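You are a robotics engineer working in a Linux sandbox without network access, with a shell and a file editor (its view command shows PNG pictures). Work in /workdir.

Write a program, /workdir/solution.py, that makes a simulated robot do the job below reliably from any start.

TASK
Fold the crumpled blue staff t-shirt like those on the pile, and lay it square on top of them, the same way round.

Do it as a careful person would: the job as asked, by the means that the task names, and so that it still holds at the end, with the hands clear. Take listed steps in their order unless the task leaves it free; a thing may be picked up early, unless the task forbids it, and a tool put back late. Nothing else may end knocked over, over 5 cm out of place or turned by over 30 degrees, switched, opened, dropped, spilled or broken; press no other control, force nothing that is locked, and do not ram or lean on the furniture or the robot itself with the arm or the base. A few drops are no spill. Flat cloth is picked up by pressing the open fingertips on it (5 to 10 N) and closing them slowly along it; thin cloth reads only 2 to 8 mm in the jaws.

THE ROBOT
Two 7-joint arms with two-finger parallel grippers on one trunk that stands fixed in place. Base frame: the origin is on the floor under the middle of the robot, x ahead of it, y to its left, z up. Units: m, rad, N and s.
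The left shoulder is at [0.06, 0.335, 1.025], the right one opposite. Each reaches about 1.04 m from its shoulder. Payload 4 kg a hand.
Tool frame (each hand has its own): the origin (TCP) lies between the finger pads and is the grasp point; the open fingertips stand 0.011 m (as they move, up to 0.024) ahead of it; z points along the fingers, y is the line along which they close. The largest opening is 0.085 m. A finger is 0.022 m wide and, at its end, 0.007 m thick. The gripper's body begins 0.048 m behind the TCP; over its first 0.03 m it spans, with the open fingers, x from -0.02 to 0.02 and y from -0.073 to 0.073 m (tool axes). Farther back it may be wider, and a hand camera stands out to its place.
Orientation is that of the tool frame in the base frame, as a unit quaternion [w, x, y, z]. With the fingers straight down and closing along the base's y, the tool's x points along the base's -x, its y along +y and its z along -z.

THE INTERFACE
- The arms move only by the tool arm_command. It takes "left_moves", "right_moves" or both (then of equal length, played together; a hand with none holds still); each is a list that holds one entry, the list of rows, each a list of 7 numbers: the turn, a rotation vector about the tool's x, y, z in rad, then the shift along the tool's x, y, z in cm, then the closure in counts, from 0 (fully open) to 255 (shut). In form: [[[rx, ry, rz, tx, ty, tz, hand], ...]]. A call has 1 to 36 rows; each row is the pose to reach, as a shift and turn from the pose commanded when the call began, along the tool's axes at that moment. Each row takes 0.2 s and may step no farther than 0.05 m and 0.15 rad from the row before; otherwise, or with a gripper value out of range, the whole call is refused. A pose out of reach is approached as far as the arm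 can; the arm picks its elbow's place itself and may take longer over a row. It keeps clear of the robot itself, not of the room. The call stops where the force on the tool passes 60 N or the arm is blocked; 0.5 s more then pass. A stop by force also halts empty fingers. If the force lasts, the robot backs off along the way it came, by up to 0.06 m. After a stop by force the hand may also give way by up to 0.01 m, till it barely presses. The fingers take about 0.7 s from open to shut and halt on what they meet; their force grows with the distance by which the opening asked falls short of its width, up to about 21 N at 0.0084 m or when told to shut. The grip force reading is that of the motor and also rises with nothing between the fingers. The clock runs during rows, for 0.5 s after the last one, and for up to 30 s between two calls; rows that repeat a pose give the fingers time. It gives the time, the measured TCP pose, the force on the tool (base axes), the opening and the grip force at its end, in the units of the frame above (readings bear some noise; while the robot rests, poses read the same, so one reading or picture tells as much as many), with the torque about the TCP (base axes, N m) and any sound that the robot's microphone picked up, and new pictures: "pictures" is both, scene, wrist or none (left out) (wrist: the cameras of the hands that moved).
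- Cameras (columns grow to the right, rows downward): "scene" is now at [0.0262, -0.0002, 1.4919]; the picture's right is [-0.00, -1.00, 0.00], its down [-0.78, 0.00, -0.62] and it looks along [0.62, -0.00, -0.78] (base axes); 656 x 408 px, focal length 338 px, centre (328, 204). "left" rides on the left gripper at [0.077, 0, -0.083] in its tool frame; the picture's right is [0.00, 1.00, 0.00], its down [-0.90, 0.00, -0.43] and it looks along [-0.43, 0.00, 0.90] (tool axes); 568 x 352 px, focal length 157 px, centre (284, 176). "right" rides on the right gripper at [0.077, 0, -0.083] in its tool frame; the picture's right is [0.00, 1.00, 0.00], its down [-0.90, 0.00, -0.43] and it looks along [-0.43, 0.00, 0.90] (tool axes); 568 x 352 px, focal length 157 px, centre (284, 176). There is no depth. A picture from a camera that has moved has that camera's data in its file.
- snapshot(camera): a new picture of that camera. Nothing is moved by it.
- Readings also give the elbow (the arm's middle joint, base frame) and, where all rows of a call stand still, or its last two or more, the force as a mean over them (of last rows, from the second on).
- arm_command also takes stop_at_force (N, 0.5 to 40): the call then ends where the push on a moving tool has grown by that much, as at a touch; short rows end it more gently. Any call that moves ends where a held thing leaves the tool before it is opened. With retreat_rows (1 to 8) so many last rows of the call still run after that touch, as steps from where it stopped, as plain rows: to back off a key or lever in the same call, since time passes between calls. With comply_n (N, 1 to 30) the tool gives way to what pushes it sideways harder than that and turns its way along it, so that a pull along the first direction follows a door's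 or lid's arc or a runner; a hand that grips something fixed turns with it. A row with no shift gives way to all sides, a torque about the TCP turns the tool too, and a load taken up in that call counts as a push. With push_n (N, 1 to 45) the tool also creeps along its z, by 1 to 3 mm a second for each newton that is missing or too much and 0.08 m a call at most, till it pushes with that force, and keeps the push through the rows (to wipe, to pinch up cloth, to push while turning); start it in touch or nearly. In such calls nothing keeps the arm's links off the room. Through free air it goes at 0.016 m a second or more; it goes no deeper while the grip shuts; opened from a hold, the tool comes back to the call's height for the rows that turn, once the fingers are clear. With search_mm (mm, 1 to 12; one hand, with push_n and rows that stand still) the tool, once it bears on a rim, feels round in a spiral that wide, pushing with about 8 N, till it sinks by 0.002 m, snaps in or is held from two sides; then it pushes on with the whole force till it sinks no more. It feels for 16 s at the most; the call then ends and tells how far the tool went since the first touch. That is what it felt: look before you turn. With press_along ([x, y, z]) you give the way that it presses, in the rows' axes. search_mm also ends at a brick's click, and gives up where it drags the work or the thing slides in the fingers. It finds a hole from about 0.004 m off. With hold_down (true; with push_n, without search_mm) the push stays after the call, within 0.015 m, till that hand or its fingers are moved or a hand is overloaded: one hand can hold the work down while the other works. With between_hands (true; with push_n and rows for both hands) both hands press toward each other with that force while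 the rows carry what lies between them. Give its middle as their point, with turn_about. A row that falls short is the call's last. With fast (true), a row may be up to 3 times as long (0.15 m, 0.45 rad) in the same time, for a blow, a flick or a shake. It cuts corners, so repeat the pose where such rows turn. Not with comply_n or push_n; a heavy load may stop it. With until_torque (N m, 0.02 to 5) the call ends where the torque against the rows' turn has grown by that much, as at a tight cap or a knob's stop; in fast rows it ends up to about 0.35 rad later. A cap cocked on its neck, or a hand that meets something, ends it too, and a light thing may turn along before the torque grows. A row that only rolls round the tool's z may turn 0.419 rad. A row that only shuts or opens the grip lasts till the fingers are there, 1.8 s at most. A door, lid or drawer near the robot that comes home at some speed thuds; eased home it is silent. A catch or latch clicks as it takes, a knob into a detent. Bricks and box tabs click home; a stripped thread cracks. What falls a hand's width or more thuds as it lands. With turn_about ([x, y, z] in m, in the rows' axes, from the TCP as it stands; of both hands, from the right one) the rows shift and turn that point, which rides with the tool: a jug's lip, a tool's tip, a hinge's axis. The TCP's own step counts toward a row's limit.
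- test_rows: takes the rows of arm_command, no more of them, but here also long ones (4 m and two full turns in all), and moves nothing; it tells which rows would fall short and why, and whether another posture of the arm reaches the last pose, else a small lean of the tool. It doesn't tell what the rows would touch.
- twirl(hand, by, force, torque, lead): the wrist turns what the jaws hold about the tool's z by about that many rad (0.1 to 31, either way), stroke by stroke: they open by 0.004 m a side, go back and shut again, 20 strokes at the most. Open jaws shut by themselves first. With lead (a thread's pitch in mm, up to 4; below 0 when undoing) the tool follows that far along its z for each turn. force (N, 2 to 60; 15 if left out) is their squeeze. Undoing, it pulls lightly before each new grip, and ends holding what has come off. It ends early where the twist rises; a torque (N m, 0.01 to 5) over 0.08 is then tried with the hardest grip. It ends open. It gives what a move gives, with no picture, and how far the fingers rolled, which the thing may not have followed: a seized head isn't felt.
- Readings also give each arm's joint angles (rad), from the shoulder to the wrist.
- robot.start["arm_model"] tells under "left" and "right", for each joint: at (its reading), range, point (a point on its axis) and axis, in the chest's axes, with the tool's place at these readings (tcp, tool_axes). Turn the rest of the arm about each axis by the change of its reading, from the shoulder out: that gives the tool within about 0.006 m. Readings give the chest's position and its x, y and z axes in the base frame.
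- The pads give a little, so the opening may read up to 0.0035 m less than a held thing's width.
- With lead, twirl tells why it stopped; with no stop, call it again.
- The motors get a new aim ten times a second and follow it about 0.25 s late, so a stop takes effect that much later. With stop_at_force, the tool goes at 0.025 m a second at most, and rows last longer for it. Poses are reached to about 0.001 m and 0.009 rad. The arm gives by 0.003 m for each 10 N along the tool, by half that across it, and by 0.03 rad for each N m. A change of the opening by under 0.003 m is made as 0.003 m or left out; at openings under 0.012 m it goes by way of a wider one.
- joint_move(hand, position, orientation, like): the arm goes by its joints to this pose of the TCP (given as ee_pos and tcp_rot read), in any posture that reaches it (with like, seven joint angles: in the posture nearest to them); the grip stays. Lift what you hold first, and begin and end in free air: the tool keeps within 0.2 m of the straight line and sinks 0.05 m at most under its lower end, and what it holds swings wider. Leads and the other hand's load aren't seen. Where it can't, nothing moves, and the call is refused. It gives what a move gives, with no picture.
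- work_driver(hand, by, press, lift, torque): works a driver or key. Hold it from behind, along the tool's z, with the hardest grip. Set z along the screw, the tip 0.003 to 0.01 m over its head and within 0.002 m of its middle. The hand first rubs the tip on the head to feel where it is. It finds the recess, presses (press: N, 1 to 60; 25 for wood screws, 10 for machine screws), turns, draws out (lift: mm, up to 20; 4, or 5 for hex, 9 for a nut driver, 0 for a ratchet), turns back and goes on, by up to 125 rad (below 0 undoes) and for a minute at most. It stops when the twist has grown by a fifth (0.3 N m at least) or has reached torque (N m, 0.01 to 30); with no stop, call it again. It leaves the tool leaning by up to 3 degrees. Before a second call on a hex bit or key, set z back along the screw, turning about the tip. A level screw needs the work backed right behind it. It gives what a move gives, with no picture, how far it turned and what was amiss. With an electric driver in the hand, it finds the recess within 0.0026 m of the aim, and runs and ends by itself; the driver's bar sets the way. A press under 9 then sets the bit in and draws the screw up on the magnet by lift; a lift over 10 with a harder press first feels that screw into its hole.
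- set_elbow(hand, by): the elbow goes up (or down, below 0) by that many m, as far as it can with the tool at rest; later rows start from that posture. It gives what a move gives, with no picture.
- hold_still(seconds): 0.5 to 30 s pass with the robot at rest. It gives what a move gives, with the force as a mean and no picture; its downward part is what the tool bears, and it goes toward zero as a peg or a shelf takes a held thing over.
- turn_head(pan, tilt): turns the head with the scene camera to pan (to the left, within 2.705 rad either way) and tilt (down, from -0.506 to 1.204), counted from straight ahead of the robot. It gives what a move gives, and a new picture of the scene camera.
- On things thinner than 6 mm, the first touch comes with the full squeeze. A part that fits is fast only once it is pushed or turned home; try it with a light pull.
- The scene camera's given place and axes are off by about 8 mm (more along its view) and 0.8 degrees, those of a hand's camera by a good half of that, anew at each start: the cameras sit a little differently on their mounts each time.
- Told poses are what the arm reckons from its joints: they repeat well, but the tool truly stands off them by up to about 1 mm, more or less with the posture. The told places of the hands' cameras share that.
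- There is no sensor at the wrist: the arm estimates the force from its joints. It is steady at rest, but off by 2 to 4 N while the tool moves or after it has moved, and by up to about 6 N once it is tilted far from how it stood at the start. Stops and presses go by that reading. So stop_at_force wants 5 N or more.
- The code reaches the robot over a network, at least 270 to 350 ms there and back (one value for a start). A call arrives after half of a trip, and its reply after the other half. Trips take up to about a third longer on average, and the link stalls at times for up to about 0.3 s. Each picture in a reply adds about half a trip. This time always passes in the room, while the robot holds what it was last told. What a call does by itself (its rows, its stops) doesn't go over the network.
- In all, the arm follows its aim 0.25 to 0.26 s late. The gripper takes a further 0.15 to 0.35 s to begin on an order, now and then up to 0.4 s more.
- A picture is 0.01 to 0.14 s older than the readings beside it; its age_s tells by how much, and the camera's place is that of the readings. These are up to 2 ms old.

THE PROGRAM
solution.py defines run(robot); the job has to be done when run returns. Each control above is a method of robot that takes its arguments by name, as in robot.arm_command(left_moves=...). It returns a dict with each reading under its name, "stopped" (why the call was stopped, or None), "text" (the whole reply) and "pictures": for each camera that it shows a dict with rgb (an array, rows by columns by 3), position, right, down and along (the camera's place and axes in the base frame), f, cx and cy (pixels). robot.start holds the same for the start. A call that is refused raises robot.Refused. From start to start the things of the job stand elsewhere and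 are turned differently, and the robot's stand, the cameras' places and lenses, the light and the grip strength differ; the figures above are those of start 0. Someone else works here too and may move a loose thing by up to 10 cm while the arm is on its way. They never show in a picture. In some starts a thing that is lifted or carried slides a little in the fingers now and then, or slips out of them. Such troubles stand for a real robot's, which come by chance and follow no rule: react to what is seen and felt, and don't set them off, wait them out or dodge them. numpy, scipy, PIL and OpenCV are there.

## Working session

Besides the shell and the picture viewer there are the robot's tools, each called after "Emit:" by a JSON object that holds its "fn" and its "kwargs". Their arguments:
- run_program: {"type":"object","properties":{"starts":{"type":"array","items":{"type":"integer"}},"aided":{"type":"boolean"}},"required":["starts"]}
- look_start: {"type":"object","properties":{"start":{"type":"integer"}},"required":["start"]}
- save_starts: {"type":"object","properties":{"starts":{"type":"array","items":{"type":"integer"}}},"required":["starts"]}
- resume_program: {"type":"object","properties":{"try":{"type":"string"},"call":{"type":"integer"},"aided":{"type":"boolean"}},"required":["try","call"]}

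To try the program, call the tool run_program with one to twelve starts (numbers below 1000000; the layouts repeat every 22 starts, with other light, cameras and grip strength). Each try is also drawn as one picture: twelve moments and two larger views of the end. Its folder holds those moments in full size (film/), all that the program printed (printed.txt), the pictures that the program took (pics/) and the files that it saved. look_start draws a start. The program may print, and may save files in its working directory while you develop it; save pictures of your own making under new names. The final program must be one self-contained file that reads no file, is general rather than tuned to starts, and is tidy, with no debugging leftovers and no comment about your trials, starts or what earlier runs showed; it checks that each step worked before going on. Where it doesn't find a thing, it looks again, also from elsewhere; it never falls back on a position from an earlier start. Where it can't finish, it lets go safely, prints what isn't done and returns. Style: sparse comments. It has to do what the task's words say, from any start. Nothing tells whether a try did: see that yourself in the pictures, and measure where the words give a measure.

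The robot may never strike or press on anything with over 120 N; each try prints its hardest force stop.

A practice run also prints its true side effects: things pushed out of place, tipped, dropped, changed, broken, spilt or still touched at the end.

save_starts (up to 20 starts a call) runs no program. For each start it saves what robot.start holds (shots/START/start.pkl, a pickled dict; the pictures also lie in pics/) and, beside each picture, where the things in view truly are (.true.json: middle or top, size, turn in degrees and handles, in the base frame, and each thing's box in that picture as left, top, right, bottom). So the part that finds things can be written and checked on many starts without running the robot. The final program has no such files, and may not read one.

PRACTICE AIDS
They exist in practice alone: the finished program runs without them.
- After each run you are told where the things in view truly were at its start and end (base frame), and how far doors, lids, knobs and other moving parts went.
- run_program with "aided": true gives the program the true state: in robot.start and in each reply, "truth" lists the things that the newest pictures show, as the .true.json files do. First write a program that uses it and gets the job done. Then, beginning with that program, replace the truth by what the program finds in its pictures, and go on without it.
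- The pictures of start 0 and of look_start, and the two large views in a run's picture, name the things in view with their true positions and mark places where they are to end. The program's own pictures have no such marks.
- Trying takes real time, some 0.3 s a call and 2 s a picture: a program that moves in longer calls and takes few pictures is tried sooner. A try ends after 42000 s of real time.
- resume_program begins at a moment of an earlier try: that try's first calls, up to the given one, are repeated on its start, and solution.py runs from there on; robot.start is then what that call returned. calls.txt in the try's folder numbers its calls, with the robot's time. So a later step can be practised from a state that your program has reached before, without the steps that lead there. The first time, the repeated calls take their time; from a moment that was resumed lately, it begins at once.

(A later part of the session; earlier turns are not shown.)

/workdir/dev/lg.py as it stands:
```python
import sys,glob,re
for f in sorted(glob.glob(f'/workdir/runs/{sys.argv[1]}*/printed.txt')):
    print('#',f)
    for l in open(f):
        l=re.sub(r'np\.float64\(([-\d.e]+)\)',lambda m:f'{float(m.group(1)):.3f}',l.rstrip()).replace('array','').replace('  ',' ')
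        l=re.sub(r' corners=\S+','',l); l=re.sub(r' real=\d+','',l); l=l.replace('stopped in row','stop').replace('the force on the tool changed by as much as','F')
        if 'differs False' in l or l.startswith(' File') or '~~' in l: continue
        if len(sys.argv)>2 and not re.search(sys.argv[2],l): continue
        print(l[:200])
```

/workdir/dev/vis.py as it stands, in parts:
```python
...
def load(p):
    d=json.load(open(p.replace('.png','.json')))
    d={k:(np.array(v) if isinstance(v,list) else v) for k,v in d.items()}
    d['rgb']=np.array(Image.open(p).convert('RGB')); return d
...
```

```bash
cd /workdir; python3 - <<'EOF'
import pickle,glob,numpy as np
np.set_printoptions(suppress=True,precision=2,linewidth=220)
ids=sorted((int(p.split('/')[-1]) for p in glob.glob('shots/*')),key=lambda i:(i%22,i))
for i in ids:
    s=pickle.load(open(f'shots/{i}/start.pkl','rb'))
    print(i%22,i,np.array(s['left_ee_pos']),np.array(s['left_joint angles']),'|',np.array(s['right_ee_pos']),np.array(s['right_joint angles']))
print(s.keys())
for h in ('left','right'):
    m=s['arm_model'][h]; print(h,m)
EOF
python3 dev/lg.py 042_start54 | grep -B16 -A3 'Attempt 1' | cut -c1-260; grep -c SAID runs/04*/printed.txt runs/03[678]*/printed.txt
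```

```text
0 0 [0.43 0.15 1.09] [ 0.01  0.29 -0.58  1.44  0.16  1.46  2.55] | [ 0.43 -0.16  1.06] [-0.13  0.33 -0.77  1.52  0.23  1.38  2.49]
0 44 [0.48 0.25 1.04] [-0.1   0.33 -0.38  1.52  0.12  1.32  2.85] | [ 0.42 -0.19  1.08] [-0.26  0.27 -0.82  1.51  0.2   1.45  2.57]
0 66 [0.52 0.16 1.04] [-0.01  0.52 -0.62  1.3   0.3   1.42  2.55] | [ 0.48 -0.25  1.07] [-0.52  0.51 -1.16  1.41  0.46  1.51  2.52]
1 1 [0.49 0.25 1.  ] [-0.22  0.4  -0.59  1.58  0.23  1.23  2.72] | [ 0.5  -0.21  1.06] [-0.28  0.5  -0.89  1.36  0.38  1.46  2.54]
2 2 [0.48 0.25 1.05] [-0.07  0.33 -0.38  1.46  0.12  1.37  2.83] | [ 0.51 -0.2   1.04] [-0.25  0.52 -0.89  1.37  0.4   1.43  2.51]
3 3 [0.41 0.2  1.09] [-0.6   0.47 -1.45  1.53  0.47  1.55  2.3 ] | [ 0.5  -0.21  1.04] [-0.38  0.57 -1.09  1.4   0.5   1.46  2.44]
4 4 [0.49 0.22 1.07] [-0.01  0.36 -0.37  1.38  0.13  1.43  2.79] | [ 0.5  -0.21  1.02] [-0.37  0.59 -1.07  1.45  0.52  1.41  2.43]
4 48 [0.5  0.21 1.04] [-0.26  0.5  -0.86  1.4   0.38  1.42  2.54] | [ 0.49 -0.23  1.04] [-0.36  0.5  -0.95  1.45  0.41  1.4   2.54]
5 5 [0.51 0.2  1.  ] [-0.14  0.5  -0.68  1.47  0.32  1.28  2.57] | [ 0.48 -0.25  1.05] [-0.49  0.51 -1.11  1.46  0.46  1.45  2.52]
6 6 [0.49 0.24 1.04] [-0.23  0.38 -0.63  1.48  0.23  1.35  2.73] | [ 0.44 -0.13  1.08] [ 0.11  0.34 -0.54  1.4   0.18  1.45  2.49]
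6 28 [0.41 0.2  1.09] [-0.2   0.21 -0.68  1.53  0.13  1.45  2.66] | [ 0.53 -0.12  1.  ] [ 0.04  0.61 -0.68  1.28  0.38  1.37  2.44]
6 50 [0.51 0.37 1.08] [ 0.63  0.5   1.2   1.39 -0.46  1.56 -2.61] | [ 0.45 -0.1   1.07] [ 0.24  0.36 -0.43  1.36  0.15  1.44  2.48]
6 72 [0.4  0.22 1.1 ] [ 2.31 -0.41  1.57  1.61  0.41  1.54  2.39] | [ 0.53 -0.12  1.  ] [ 0.09  0.6  -0.61  1.27  0.34  1.37  2.46]
6 94 [0.5  0.37 1.02] [ 0.52  0.45  0.91  1.54 -0.36  1.33 -2.71] | [ 0.43 -0.15  1.08] [-0.11  0.33 -0.77  1.45  0.23  1.45  2.48]
6 116 [0.4  0.22 1.09] [-0.68  0.46 -1.49  1.57  0.46  1.53  2.32] | [ 0.45 -0.1   1.07] [ 0.23  0.38 -0.46  1.35  0.16  1.45  2.46]
6 138 [0.46 0.3  1.06] [-0.74  0.49 -1.28  1.55  0.47  1.45  2.58] | [ 0.45 -0.08  1.09] [ 0.37  0.38 -0.29  1.27  0.1   1.51  2.49]
7 7 [0.43 0.16 1.07] [-0.01  0.29 -0.59  1.5   0.16  1.4   2.55] | [ 0.49 -0.23  1.03] [-0.44  0.57 -1.13  1.48  0.52  1.42  2.44]
8 8 [0.52 0.15 1.04] [-0.01  0.55 -0.69  1.26  0.34  1.44  2.5 ] | [ 0.43 -0.17  1.1 ] [-0.2   0.29 -0.81  1.44  0.21  1.5   2.52]
8 52 [0.52 0.15 1.01] [-0.04  0.58 -0.72  1.34  0.38  1.36  2.47] | [ 0.54 -0.33  0.99] [-0.61  0.69 -1.12  1.45  0.62  1.39  2.61]
8 74 [0.51 0.19 1.04] [-0.16  0.48 -0.73  1.37  0.32  1.41  2.57] | [ 0.48 -0.26  1.  ] [-0.58  0.58 -1.2   1.6   0.56  1.34  2.44]
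8 96 [0.53 0.12 1.03] [ 0.08  0.58 -0.61  1.23  0.32  1.43  2.49] | [ 0.46 -0.3   1.05] [-0.78  0.64 -1.5   1.57  0.64  1.53  2.41]
9 9 [0.41 0.2  1.08] [-0.19  0.22 -0.68  1.55  0.14  1.42  2.64] | [ 0.52 -0.17  1.04] [-0.11  0.54 -0.78  1.31  0.38  1.44  2.5 ]
10 10 [0.5  0.2  1.05] [-0.12  0.45 -0.62  1.38  0.26  1.4   2.64] | [ 0.48 -0.26  1.04] [-0.58  0.57 -1.26  1.51  0.55  1.46  2.45]
10 54 [0.48 0.25 1.04] [-0.09  0.32 -0.38  1.5   0.12  1.34  2.85] | [ 0.5  -0.2   1.06] [-0.25  0.5  -0.88  1.34  0.38  1.47  2.53]
11 11 [0.52 0.17 1.03] [-0.07  0.53 -0.69  1.33  0.33  1.4   2.53] | [ 0.5  -0.21  1.05] [-0.29  0.49 -0.89  1.38  0.38  1.44  2.55]
12 12 [0.43 0.16 1.06] [-0.08  0.32 -0.71  1.5   0.21  1.4   2.5 ] | [ 0.49 -0.24  1.  ] [-0.44  0.53 -1.    1.57  0.45  1.29  2.52]
13 13 [0.43 0.16 1.07] [-0.08  0.31 -0.7   1.5   0.2   1.41  2.51] | [ 0.41 -0.2   1.08] [-0.56  0.38 -1.26  1.57  0.36  1.46  2.42]
13 57 [0.44 0.13 1.05] [-0.01  0.38 -0.7   1.48  0.25  1.38  2.43] | [ 0.48 -0.25  1.05] [-0.5   0.49 -1.09  1.46  0.43  1.45  2.55]
13 79 [0.42 0.18 1.09] [-0.11  0.24 -0.64  1.48  0.14  1.47  2.61] | [ 0.46 -0.3   1.04] [-0.78  0.65 -1.51  1.59  0.65  1.52  2.39]
13 101 [0.44 0.14 1.05] [ 0.15  0.3  -0.42  1.51  0.12  1.36  2.57] | [ 0.5  -0.21  1.05] [-0.26  0.5  -0.87  1.37  0.38  1.44  2.54]
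14 14 [0.49 0.24 1.  ] [-0.36  0.48 -0.87  1.55  0.38  1.28  2.58] | [ 0.44 -0.13  1.08] [ 0.09  0.34 -0.57  1.4   0.18  1.46  2.49]
14 36 [0.51 0.3  1.03] [-0.6   0.6  -1.18  1.45  0.55  1.45  2.57] | [ 0.45 -0.1   1.08] [ 0.27  0.37 -0.41  1.31  0.15  1.48  2.48]
14 58 [0.49 0.24 1.05] [-0.32  0.43 -0.81  1.43  0.31  1.42  2.64] | [ 0.54 -0.09  1.02] [ 0.18  0.62 -0.56  1.17  0.32  1.43  2.44]
14 80 [0.48 0.26 1.08] [-0.53  0.46 -1.11  1.4   0.41  1.53  2.59] | [ 0.53 -0.13  1.01] [ 0.03  0.6  -0.69  1.28  0.37  1.38  2.45]
15 15 [0.43 0.15 1.05] [-0.03  0.33 -0.65  1.51  0.2   1.37  2.5 ] | [ 0.43 -0.15  1.06] [-0.01  0.32 -0.63  1.5   0.19  1.38  2.51]
16 16 [0.53 0.28 1.02] [-0.38  0.53 -0.81  1.38  0.39  1.39  2.7 ] | [ 0.41 -0.21  1.08] [-0.56  0.38 -1.26  1.57  0.36  1.46  2.42]
17 17 [0.5  0.21 1.05] [-0.07  0.4  -0.5   1.39  0.19  1.4   2.72] | [ 0.48 -0.25  1.08] [-0.53  0.51 -1.18  1.4   0.46  1.54  2.53]
17 61 [0.5  0.22 1.03] [-0.34  0.51 -0.95  1.45  0.41  1.4   2.53] | [ 0.49 -0.23  1.  ] [-0.41  0.57 -1.04  1.53  0.5   1.33  2.45]
18 18 [0.51 0.19 1.03] [-0.18  0.53 -0.83  1.37  0.39  1.4   2.51] | [ 0.46 -0.29  1.04] [-0.73  0.65 -1.47  1.57  0.65  1.51  2.38]
19 19 [0.41 0.21 1.1 ] [ 0.03  0.14 -0.34  1.54  0.05  1.46  2.77] | [ 0.44 -0.14  1.08] [-0.03  0.34 -0.7   1.43  0.22  1.45  2.47]
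dict_keys(['stopped', 'text', 'clock', 'left_ee_pos', 'left_tcp_rot', 'left_force', 'left_wrist_torque', 'left_finger_gap', 'left_gripper_force', 'left_joint angles', 'left_elbow', 'right_ee_pos', 'right_tcp_rot', 'right_force', 'right_wrist_torque', 'right_finger_gap', 'right_gripper_force', 'right_joint angles', 'right_elbow', 'chest position', 'chest axes', 'head pan, tilt', 'pictures', 'arm_model'])
left {'at': [0.02618, 0.14242, -0.34261, 1.54479, 0.04817, 1.46276, 2.77088], 'range': [[-3.05433, 3.05433], [-2.19911, 2.19911], [-3.05433, 3.05433], [0.03491, 2.53073], [-3.05433, 3.05433], [-2.04204, 2.04204], [-3.05433, 3.05433]], 'point': [[0.06, 0.33, -0.1284], [0.0601, 0.3354, 0.0], [0.0902, 0.341, 0.2082], [0.1178, 0.3342, 0.4168], [0.3086, 0.2532, 0.3946], [0.4067, 0.2149, 0.3832], [0.4066, 0.2148, 0.2157]], 'axis': [[0.0, 0.0, -1.0], [0.0262, 0.9997, 0.0], [0.142, -0.0037, 0.9899], [0.3571, 0.9329, -0.0477], [0.9266, -0.3602, -0.108], [0.3623, 0.932, 0.0002], [0.0, 0.0002, -1.0]], 'slides': [False, False, False, False, False, False, False], 'tcp': [0.4066, 0.2148, 0.0737], 'tool_axes': [[-1.0, 0.0001, 0.0], [0.0001, 1.0, 0.0002], [0.0, 0.0002, -1.0]]}
right {'at': [-0.03159, 0.34261, -0.70215, 1.43326, 0.22061, 1.44461, 2.46964], 'range': [[-3.05433, 3.05433], [-2.19911, 2.19911], [-3.05433, 3.05433], [0.03491, 2.53073], [-3.05433, 3.05433], [-2.04204, 2.04204], [-3.05433, 3.05433]], 'point': [[0.06, -0.33, -0.1284], [0.0598, -0.3354, 0.0], [0.1303, -0.344, 0.1982], [0.1972, -0.3412, 0.3977], [0.3556, -0.2079, 0.3731], [0.4379, -0.1426, 0.3598], [0.438, -0.1424, 0.1924]], 'axis': [[0.0, 0.0, 1.0], [0.0315, 0.9995, 0.0], [-0.3357, 0.0106, -0.9419], [-0.584, 0.7822, 0.2169], [-0.7781, -0.6156, 0.1249], [-0.6204, 0.7843, -0.0001], [-0.0008, -0.0006, 1.0]], 'slides':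 [False, False, False, False, False, False, False], 'tcp': [0.4381, -0.1423, 0.0503], 'tool_axes': [[-1.0, 0.0026, -0.0008], [0.0026, 1.0, 0.0006], [0.0008, 0.0006, -1.0]]}
[grab] t=459.0 | l [0.503 0.303 0.75 ] e=1/6 F=[ 1. -0. 1.] g=48.4 | r [ 0.529 -0.216 0.751] e=1/13 F=[ 0. 1. -0.] g=50.8
[grab] t=465.1 | l [0.504 0.302 0.75 ] e=0/5 F=[1. 1. 7.] g=4.0 | r [ 0.531 -0.215 0.75 ] e=0/18 F=[2. 1. 8.] g=3.6
[lift] t=469.2 | l [0.41 0.346 1.378] e=3/5 F=[ 0. -0. -1.] g=4.0 | r [ 0.366 -0.179 1.374] e=8/5 F=[-1. 3. -2.] g=3.6
[stretch] t=471.9 stop 8 (left hand): F was asked; the c | l [0.413 0.373 1.38 ] e=0/10 F=[-1. -3. 0.] g=4.0 | r [ 0.37 -0.206 1.379] e=0/14 F=[-0. 7. -1.] g=3.6
[lay] t=477.3 | l [0.916 0.339 0.799] e=6/13 F=[-0. -4. 2.] g=3.6 | r [ 0.877 -0.247 0.804] e=7/10 F=[-0. 6. -3.] g=3.6
[lay] t=478.9 | l [0.949 0.334 0.767] e=3/9 F=[ 0. -3. 2.] g=3.6 | r [ 0.906 -0.245 0.767] e=3/12 F=[-2. 5. -1.] g=3.6
[look] t=484.2 | l [0.476 0.619 1.047] e=6/14 F=[1. 1. 0.] g=41.6 | r [ 0.415 -0.675 1.051] e=7/14 F=[-0. -1. -1.] g=41.6
   top_z=0.762 own_corners=[[0.511,-0.234,0.745],[0.95,-0.24,0.753],[0.89,0.321,0.75],[0.448,0.27,0.664]] lies_open=0.88 neck=[0.74,0.417,0.742]
 == lying_flat (([0.734, 0.432]), 88.500)
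 == cross_spots ({'left': ([0.92 , 0.082]), 'right': ([0.51 , 0.092])}, {'left': 3.116, 'right': -3.167})
 == sweep_flap False
 == spread (([0.734, 0.432]), 88.500)
 == cross_spots ({'left': ([0.92 , 0.082]), 'right': ([0.51 , 0.092])}, {'left': 3.116, 'right': -3.167})
   SAID left hand out of reach, approached as far as the arm can: row 17 (row 17: joint 1 at its end (1 is at the shoulder); short by 0.03 m and 0.07 rad) left joints allow a turn about the tool's z o
   SAID left hand out of reach, approached as far as the arm can: row 1 (row 1: joint 1 at its end (1 is at the shoulder); short by 0.035 m and 0.087 rad) left joints allow a turn about the tool's z o
[grab] t=492.7 | l [0.879 0.135 0.86 ] e=0/171 F=[0. 1. 2.] g=50.8 | r [0.507 0.071 0.847] e=22/47 F=[-0. 2. 0.] g=50.4
Attempt 1 failed: the cloth is out of reach
[recover] t=498.2 | l [0.476 0.618 1.048] e=4/6 F=[0. 1. 0.] g=64.8 | r [ 0.42 -0.681 1.047] e=3/7 F=[-0. 2. -2.] g=65.6
[look] t=499.4 | l [0.48 0.62 1.049] e=1/6 F=[1. 1. 2.] g=64.8 | r [ 0.42 -0.68  1.051] e=1/6 F=[-0. 0. 0.] g=65.6
   top_z=0.762 own_corners=[[0.511,-0.234,0.745],[0.95,-0.24,0.753],[0.89,0.321,0.75],[0.448,0.27,0.664]] lies_open=0.88 neck=[0.74,0.417,0.742]
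runs/040_start11/printed.txt:0
runs/041_start11/printed.txt:0
runs/042_start44/printed.txt:1
runs/042_start48/printed.txt:0
runs/042_start50/printed.txt:73
runs/042_start52/printed.txt:0
runs/042_start54/printed.txt:12
runs/042_start61/printed.txt:0
runs/036_start1/printed.txt:0
runs/036_start3/printed.txt:0
runs/036_start7/printed.txt:0
runs/036_start9/printed.txt:0
runs/037_start22/printed.txt:0
runs/037_start24/printed.txt:0
runs/037_start27/printed.txt:0
runs/037_start28/printed.txt:0
runs/037_start30/printed.txt:0
runs/037_start35/printed.txt:0
runs/038_start11/printed.txt:0
runs/038_start12/printed.txt:0
runs/038_start14/printed.txt:0
runs/038_start15/printed.txt:0
runs/038_start16/printed.txt:0
runs/038_start17/printed.txt:1
```

```bash
cd /workdir; wc -l src/p*.py; cat src/build.sh; cat src/p0_head.py; cat src/p3_rig.py
```

```text
   40 src/p0_head.py
  182 src/p1_view.py
  119 src/p2_shapes.py
  147 src/p3_rig.py
  644 src/p4_job.py
 1132 total
#!/bin/bash
# build.sh [dev [extra.py]]
cd /workdir/src
cat p0_head.py p1_view.py p2_shapes.py p3_rig.py p4_job.py > /workdir/solution.py
[ "$1" = dev ] && cat dev_tail.py $2 >> /workdir/solution.py
python3 -m py_compile /workdir/solution.py
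"""Spreads the crumpled t-shirt, folds it like those on the pile and lays it on top of them.

Every fold is a tuck: two hands pinch the fold line, lift till the flap hangs and lay the shirt back over it, so
the print stays up. The side folds are made on the pile, which is slid into both hands' reach and back for that.
"""
import itertools

import cv2
import numpy as np
from scipy import ndimage as ndi
from scipy.optimize import least_squares
from scipy.spatial import cKDTree
from scipy.spatial.transform import Rotation as Rot

PI = np.pi


def unit(v):
    v = np.asarray(v, float)
    return v / (np.linalg.norm(v) + 1e-12)


def heading(angle):
    return np.array([np.cos(angle), np.sin(angle)])


def bearing(v):
    return np.arctan2(v[1], v[0])


def wrapped(angle):
    return (angle + PI) % (2 * PI) - PI


def rotvec(v):
    return Rot.from_rotvec(v).as_matrix()


def turn_between(a, b):
    return Rot.from_matrix(a.T @ b).as_rotvec()


# ---------------------------------------------------------------- arms

HANDS = ("left", "right")
SIDE = {"left": 1, "right": -1}
SHOULDER = {h: np.array([0.06, 0.335 * s, 1.025]) for h, s in SIDE.items()}
UPPER_ARM, FOREARM, HAND_LENGTH = 0.421, 0.314, 0.31
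TIP = 0.016
REACH = 1.03
SHUT = 255


def frame(yaw, lean):
    """Fingers down and rolled by yaw, then leaning by a vector (rad) that tells where they point."""
    return rotvec([lean[1], -lean[0], 0]) @ rotvec([0, 0, yaw]) @ np.diag([-1.0, 1.0, -1.0])


def strain(hand, p, leans):
    """By how much the arm's span and its wrist's bend fall short of p, for each lean."""
    a = np.linalg.norm(leans, axis=1)
    along = np.c_[leans * np.sinc(a / PI)[:, None], -np.cos(a)]
    wrist = p - SHOULDER[hand] - (HAND_LENGTH + TIP) * along
    span, flat = np.linalg.norm(wrist, axis=1), np.linalg.norm(wrist[:, :2], axis=1)
    elbow = np.arccos(np.clip((span ** 2 + FOREARM ** 2 - UPPER_ARM ** 2) / (2 * span * FOREARM), -1, 1))
    rise = np.arctan2(wrist[:, 2], flat) - elbow
    forearm = np.c_[wrist[:, :2] * (np.cos(rise) / flat)[:, None], np.sin(rise)]
    bend = np.arccos(np.clip((forearm * along).sum(1), -1, 1))
    return np.maximum(span - 0.715, 0) + 0.1 * np.maximum(bend - 1.75, 0)


def reaching_lean(hand, p, lean):
    """The given lean, plus the least lean away from the shoulder with which the arm reaches p."""
    leans = lean + np.outer(np.arange(0, 2.4, 0.004), unit((p - SHOULDER[hand])[:2]))
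    return leans[np.argmin(strain(hand, p, leans))]


def farthest(hand, y, z):
    """The largest x that a hand reaches at this y and z."""
    return SHOULDER[hand][0] + np.sqrt(REACH ** 2 - ((SHOULDER[hand][1:] - (y, z)) ** 2).sum())


def level_lean(hand, p, yaw, ahead=0):
    """A lean that reaches p with both fingertips level and the camera clear of the table, or None."""
    leans = np.outer(sorted(np.arange(-0.85, 0.45, 0.02), key=lambda a: abs(a - ahead * np.cos(yaw))), heading(yaw))
    fits = strain(hand, p, leans) == 0
    return leans[np.argmax(fits)] if fits.any() else None


class Rig:
    """Moves the points between the fingertips through states [x, y, z, yaw, closure, lean x, lean y]."""

    def __init__(self, robot):
        self.robot, self.read = robot, dict(robot.start)
        self.aim, self.at = {}, {}
        for h in HANDS:
            p, R = self.aim[h] = self.measured(h)
            lean = np.arccos(np.clip(-R[2, 2], -1, 1)) * unit(R[:2, 2])
            yaw = -bearing((frame(0, lean).T @ R)[:2, 0])
            yaw = SIDE[h] * ((SIDE[h] * yaw + 0.6) % (2 * PI) - 0.6)
            self.at[h] = np.array([*p, yaw, self.closure(h), *lean])

    def measured(self, h):
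        R = Rot.from_quat(np.roll(self.read[h + "_tcp_rot"], -1)).as_matrix()
        return self.read[h + "_ee_pos"] + TIP * R[:, 2], R

    def gap(self, h):
        return self.read[h + "_finger_gap"]

    def closure(self, h):
        return SHUT if self.gap(h) < 0.015 else max(SHUT * (1 - self.gap(h) / 0.085), 0)

    def picture(self, camera):
        return self.read["pictures"].get(camera) or self.robot.snapshot(camera=camera)["pictures"][camera]

    @staticmethod
    def turn_of(h, state):
        return frame(state[3], reaching_lean(h, state[:3], state[5:]))

    def plan(self, ways):
        """States, one a row, through the legs of both hands in step."""
        at, paths, u = dict(self.at), {h: [] for h in ways}, np.linspace(0, 1, 41)
        for k in range(max(map(len, ways.values()))):
            legs = {h: way[k] if k < len(way) else {} for h, way in ways.items()}
            pace, cost, to = min(leg.get("pace", 0.046) for leg in legs.values()), np.full(40, 1e-6), {}
            for h, leg in legs.items():
                s = to[h] = at[h].copy()
                s[:2], s[2], s[3] = leg.get("xy", s[:2]), leg.get("z", s[2]), leg.get("yaw", s[3])
                s[4], s[5:] = leg.get("grip", s[4]), leg.get("lean", s[5:])
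                s[:3] += leg.get("by", 0)
                turns = Rot.from_matrix([self.turn_of(h, state) for state in at[h] + np.outer(u, s - at[h])])
                cost = np.maximum(cost, (turns[:-1].inv() * turns[1:]).magnitude() / 0.125)
                cost = np.maximum(cost, np.linalg.norm((s - at[h])[:3]) / 40 / pace)
            total = np.r_[0, np.cumsum(cost)]
            n = max(int(np.ceil(total[-1] - 1e-3)), *(leg.get("rows", 1) for leg in legs.values()))
            for h in ways:
                paths[h] += [at[h] + f * (to[h] - at[h]) for f in np.interp(np.arange(1, n + 1) / n, total / total[-1], u)]
            at = to
        return {h: np.array(path) for h, path in paths.items()}

    def rows(self, paths):
        """The paths as rows from the commanded poses, with steps that are too long split."""
        table = []
        for h, path in paths.items():
            p0, R0 = self.aim[h]
            rows = [np.r_[np.zeros(6), self.at[h][4]]]
            for s in path:
                R = self.turn_of(h, s)
                turn, shift = turn_between(R0, R), R0.T @ (s[:3] - p0 - TIP * (R[:, 2] - R0[:, 2]))
                turn = min((turn, turn - 2 * PI * unit(turn)), key=lambda t: np.linalg.norm(t - rows[-1][:3]))
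                rows.append(np.r_[turn, 100 * shift, s[4]])
            table.append(rows)
        table, steps = np.swapaxes(table, 0, 1), []
        for a, b in zip(table, table[1:]):
            turn = (Rot.from_rotvec(a[:, :3]).inv() * Rot.from_rotvec(b[:, :3])).magnitude().max()
            n = int(max(turn / 0.145, np.linalg.norm((b - a)[:, 3:6], axis=1).max() / 4.9)) + 1
            steps += [a + (b - a) * (i + 1) / n for i in range(n)]
        return {h + "_moves": [[[*map(float, r[i, :6]), int(round(r[i, 6]))] for r in steps]] for i, h in enumerate(paths)}

    def move(self, ways, pictures="none", **options):
        """Runs each hand's legs (dicts of xy, z, by, yaw, grip, lean, rows, pace); gives why it stopped, or None."""
        paths = self.plan(ways)
        for _ in range(8):
            left = len(next(iter(paths.values())))
            size = -(-left // -(-left // 30))
            parts = {h: path[:size] for h, path in paths.items()}
            rows = {key: [moves[0][:36]] for key, moves in self.rows(parts).items()}
            reply = self.robot.arm_command(**rows, pictures=pictures if size == left else "none", **options)
            self.read = {**self.read, "pictures": {}, **reply}
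            misses = np.max([np.linalg.norm(parts[h][:, :3] - self.measured(h)[0], axis=1) for h in parts], axis=0)
            pushed = "push_n" in options
            done = size if pushed or (misses[-1] < 0.025 and not reply["stopped"]) else size - np.argmin(misses[::-1])
            for h in parts:
                self.follow(h, parts[h][done - 1], reply["stopped"], pushed)
            if reply["stopped"] or done == left:
                return reply["stopped"]
            paths = {h: path[done:] for h, path in paths.items()}
        return "the arms fall short"

    def follow(self, h, state, stopped, pushed):
        """Keeps the pose that the next rows count from in step with the arm."""
        p, R = self.measured(h)
        off = np.linalg.norm(p - state[:3])
        state = self.at[h] = np.r_[p if stopped or pushed or off > 0.025 else state[:3], state[3:]]
        meant = self.turn_of(h, state)
        astray = stopped or np.linalg.norm(turn_between(meant, R)) > (0.025 if pushed else 0.012)
        self.aim[h] = p if off > 0.002 else state[:3].copy(), R if astray else meant
```

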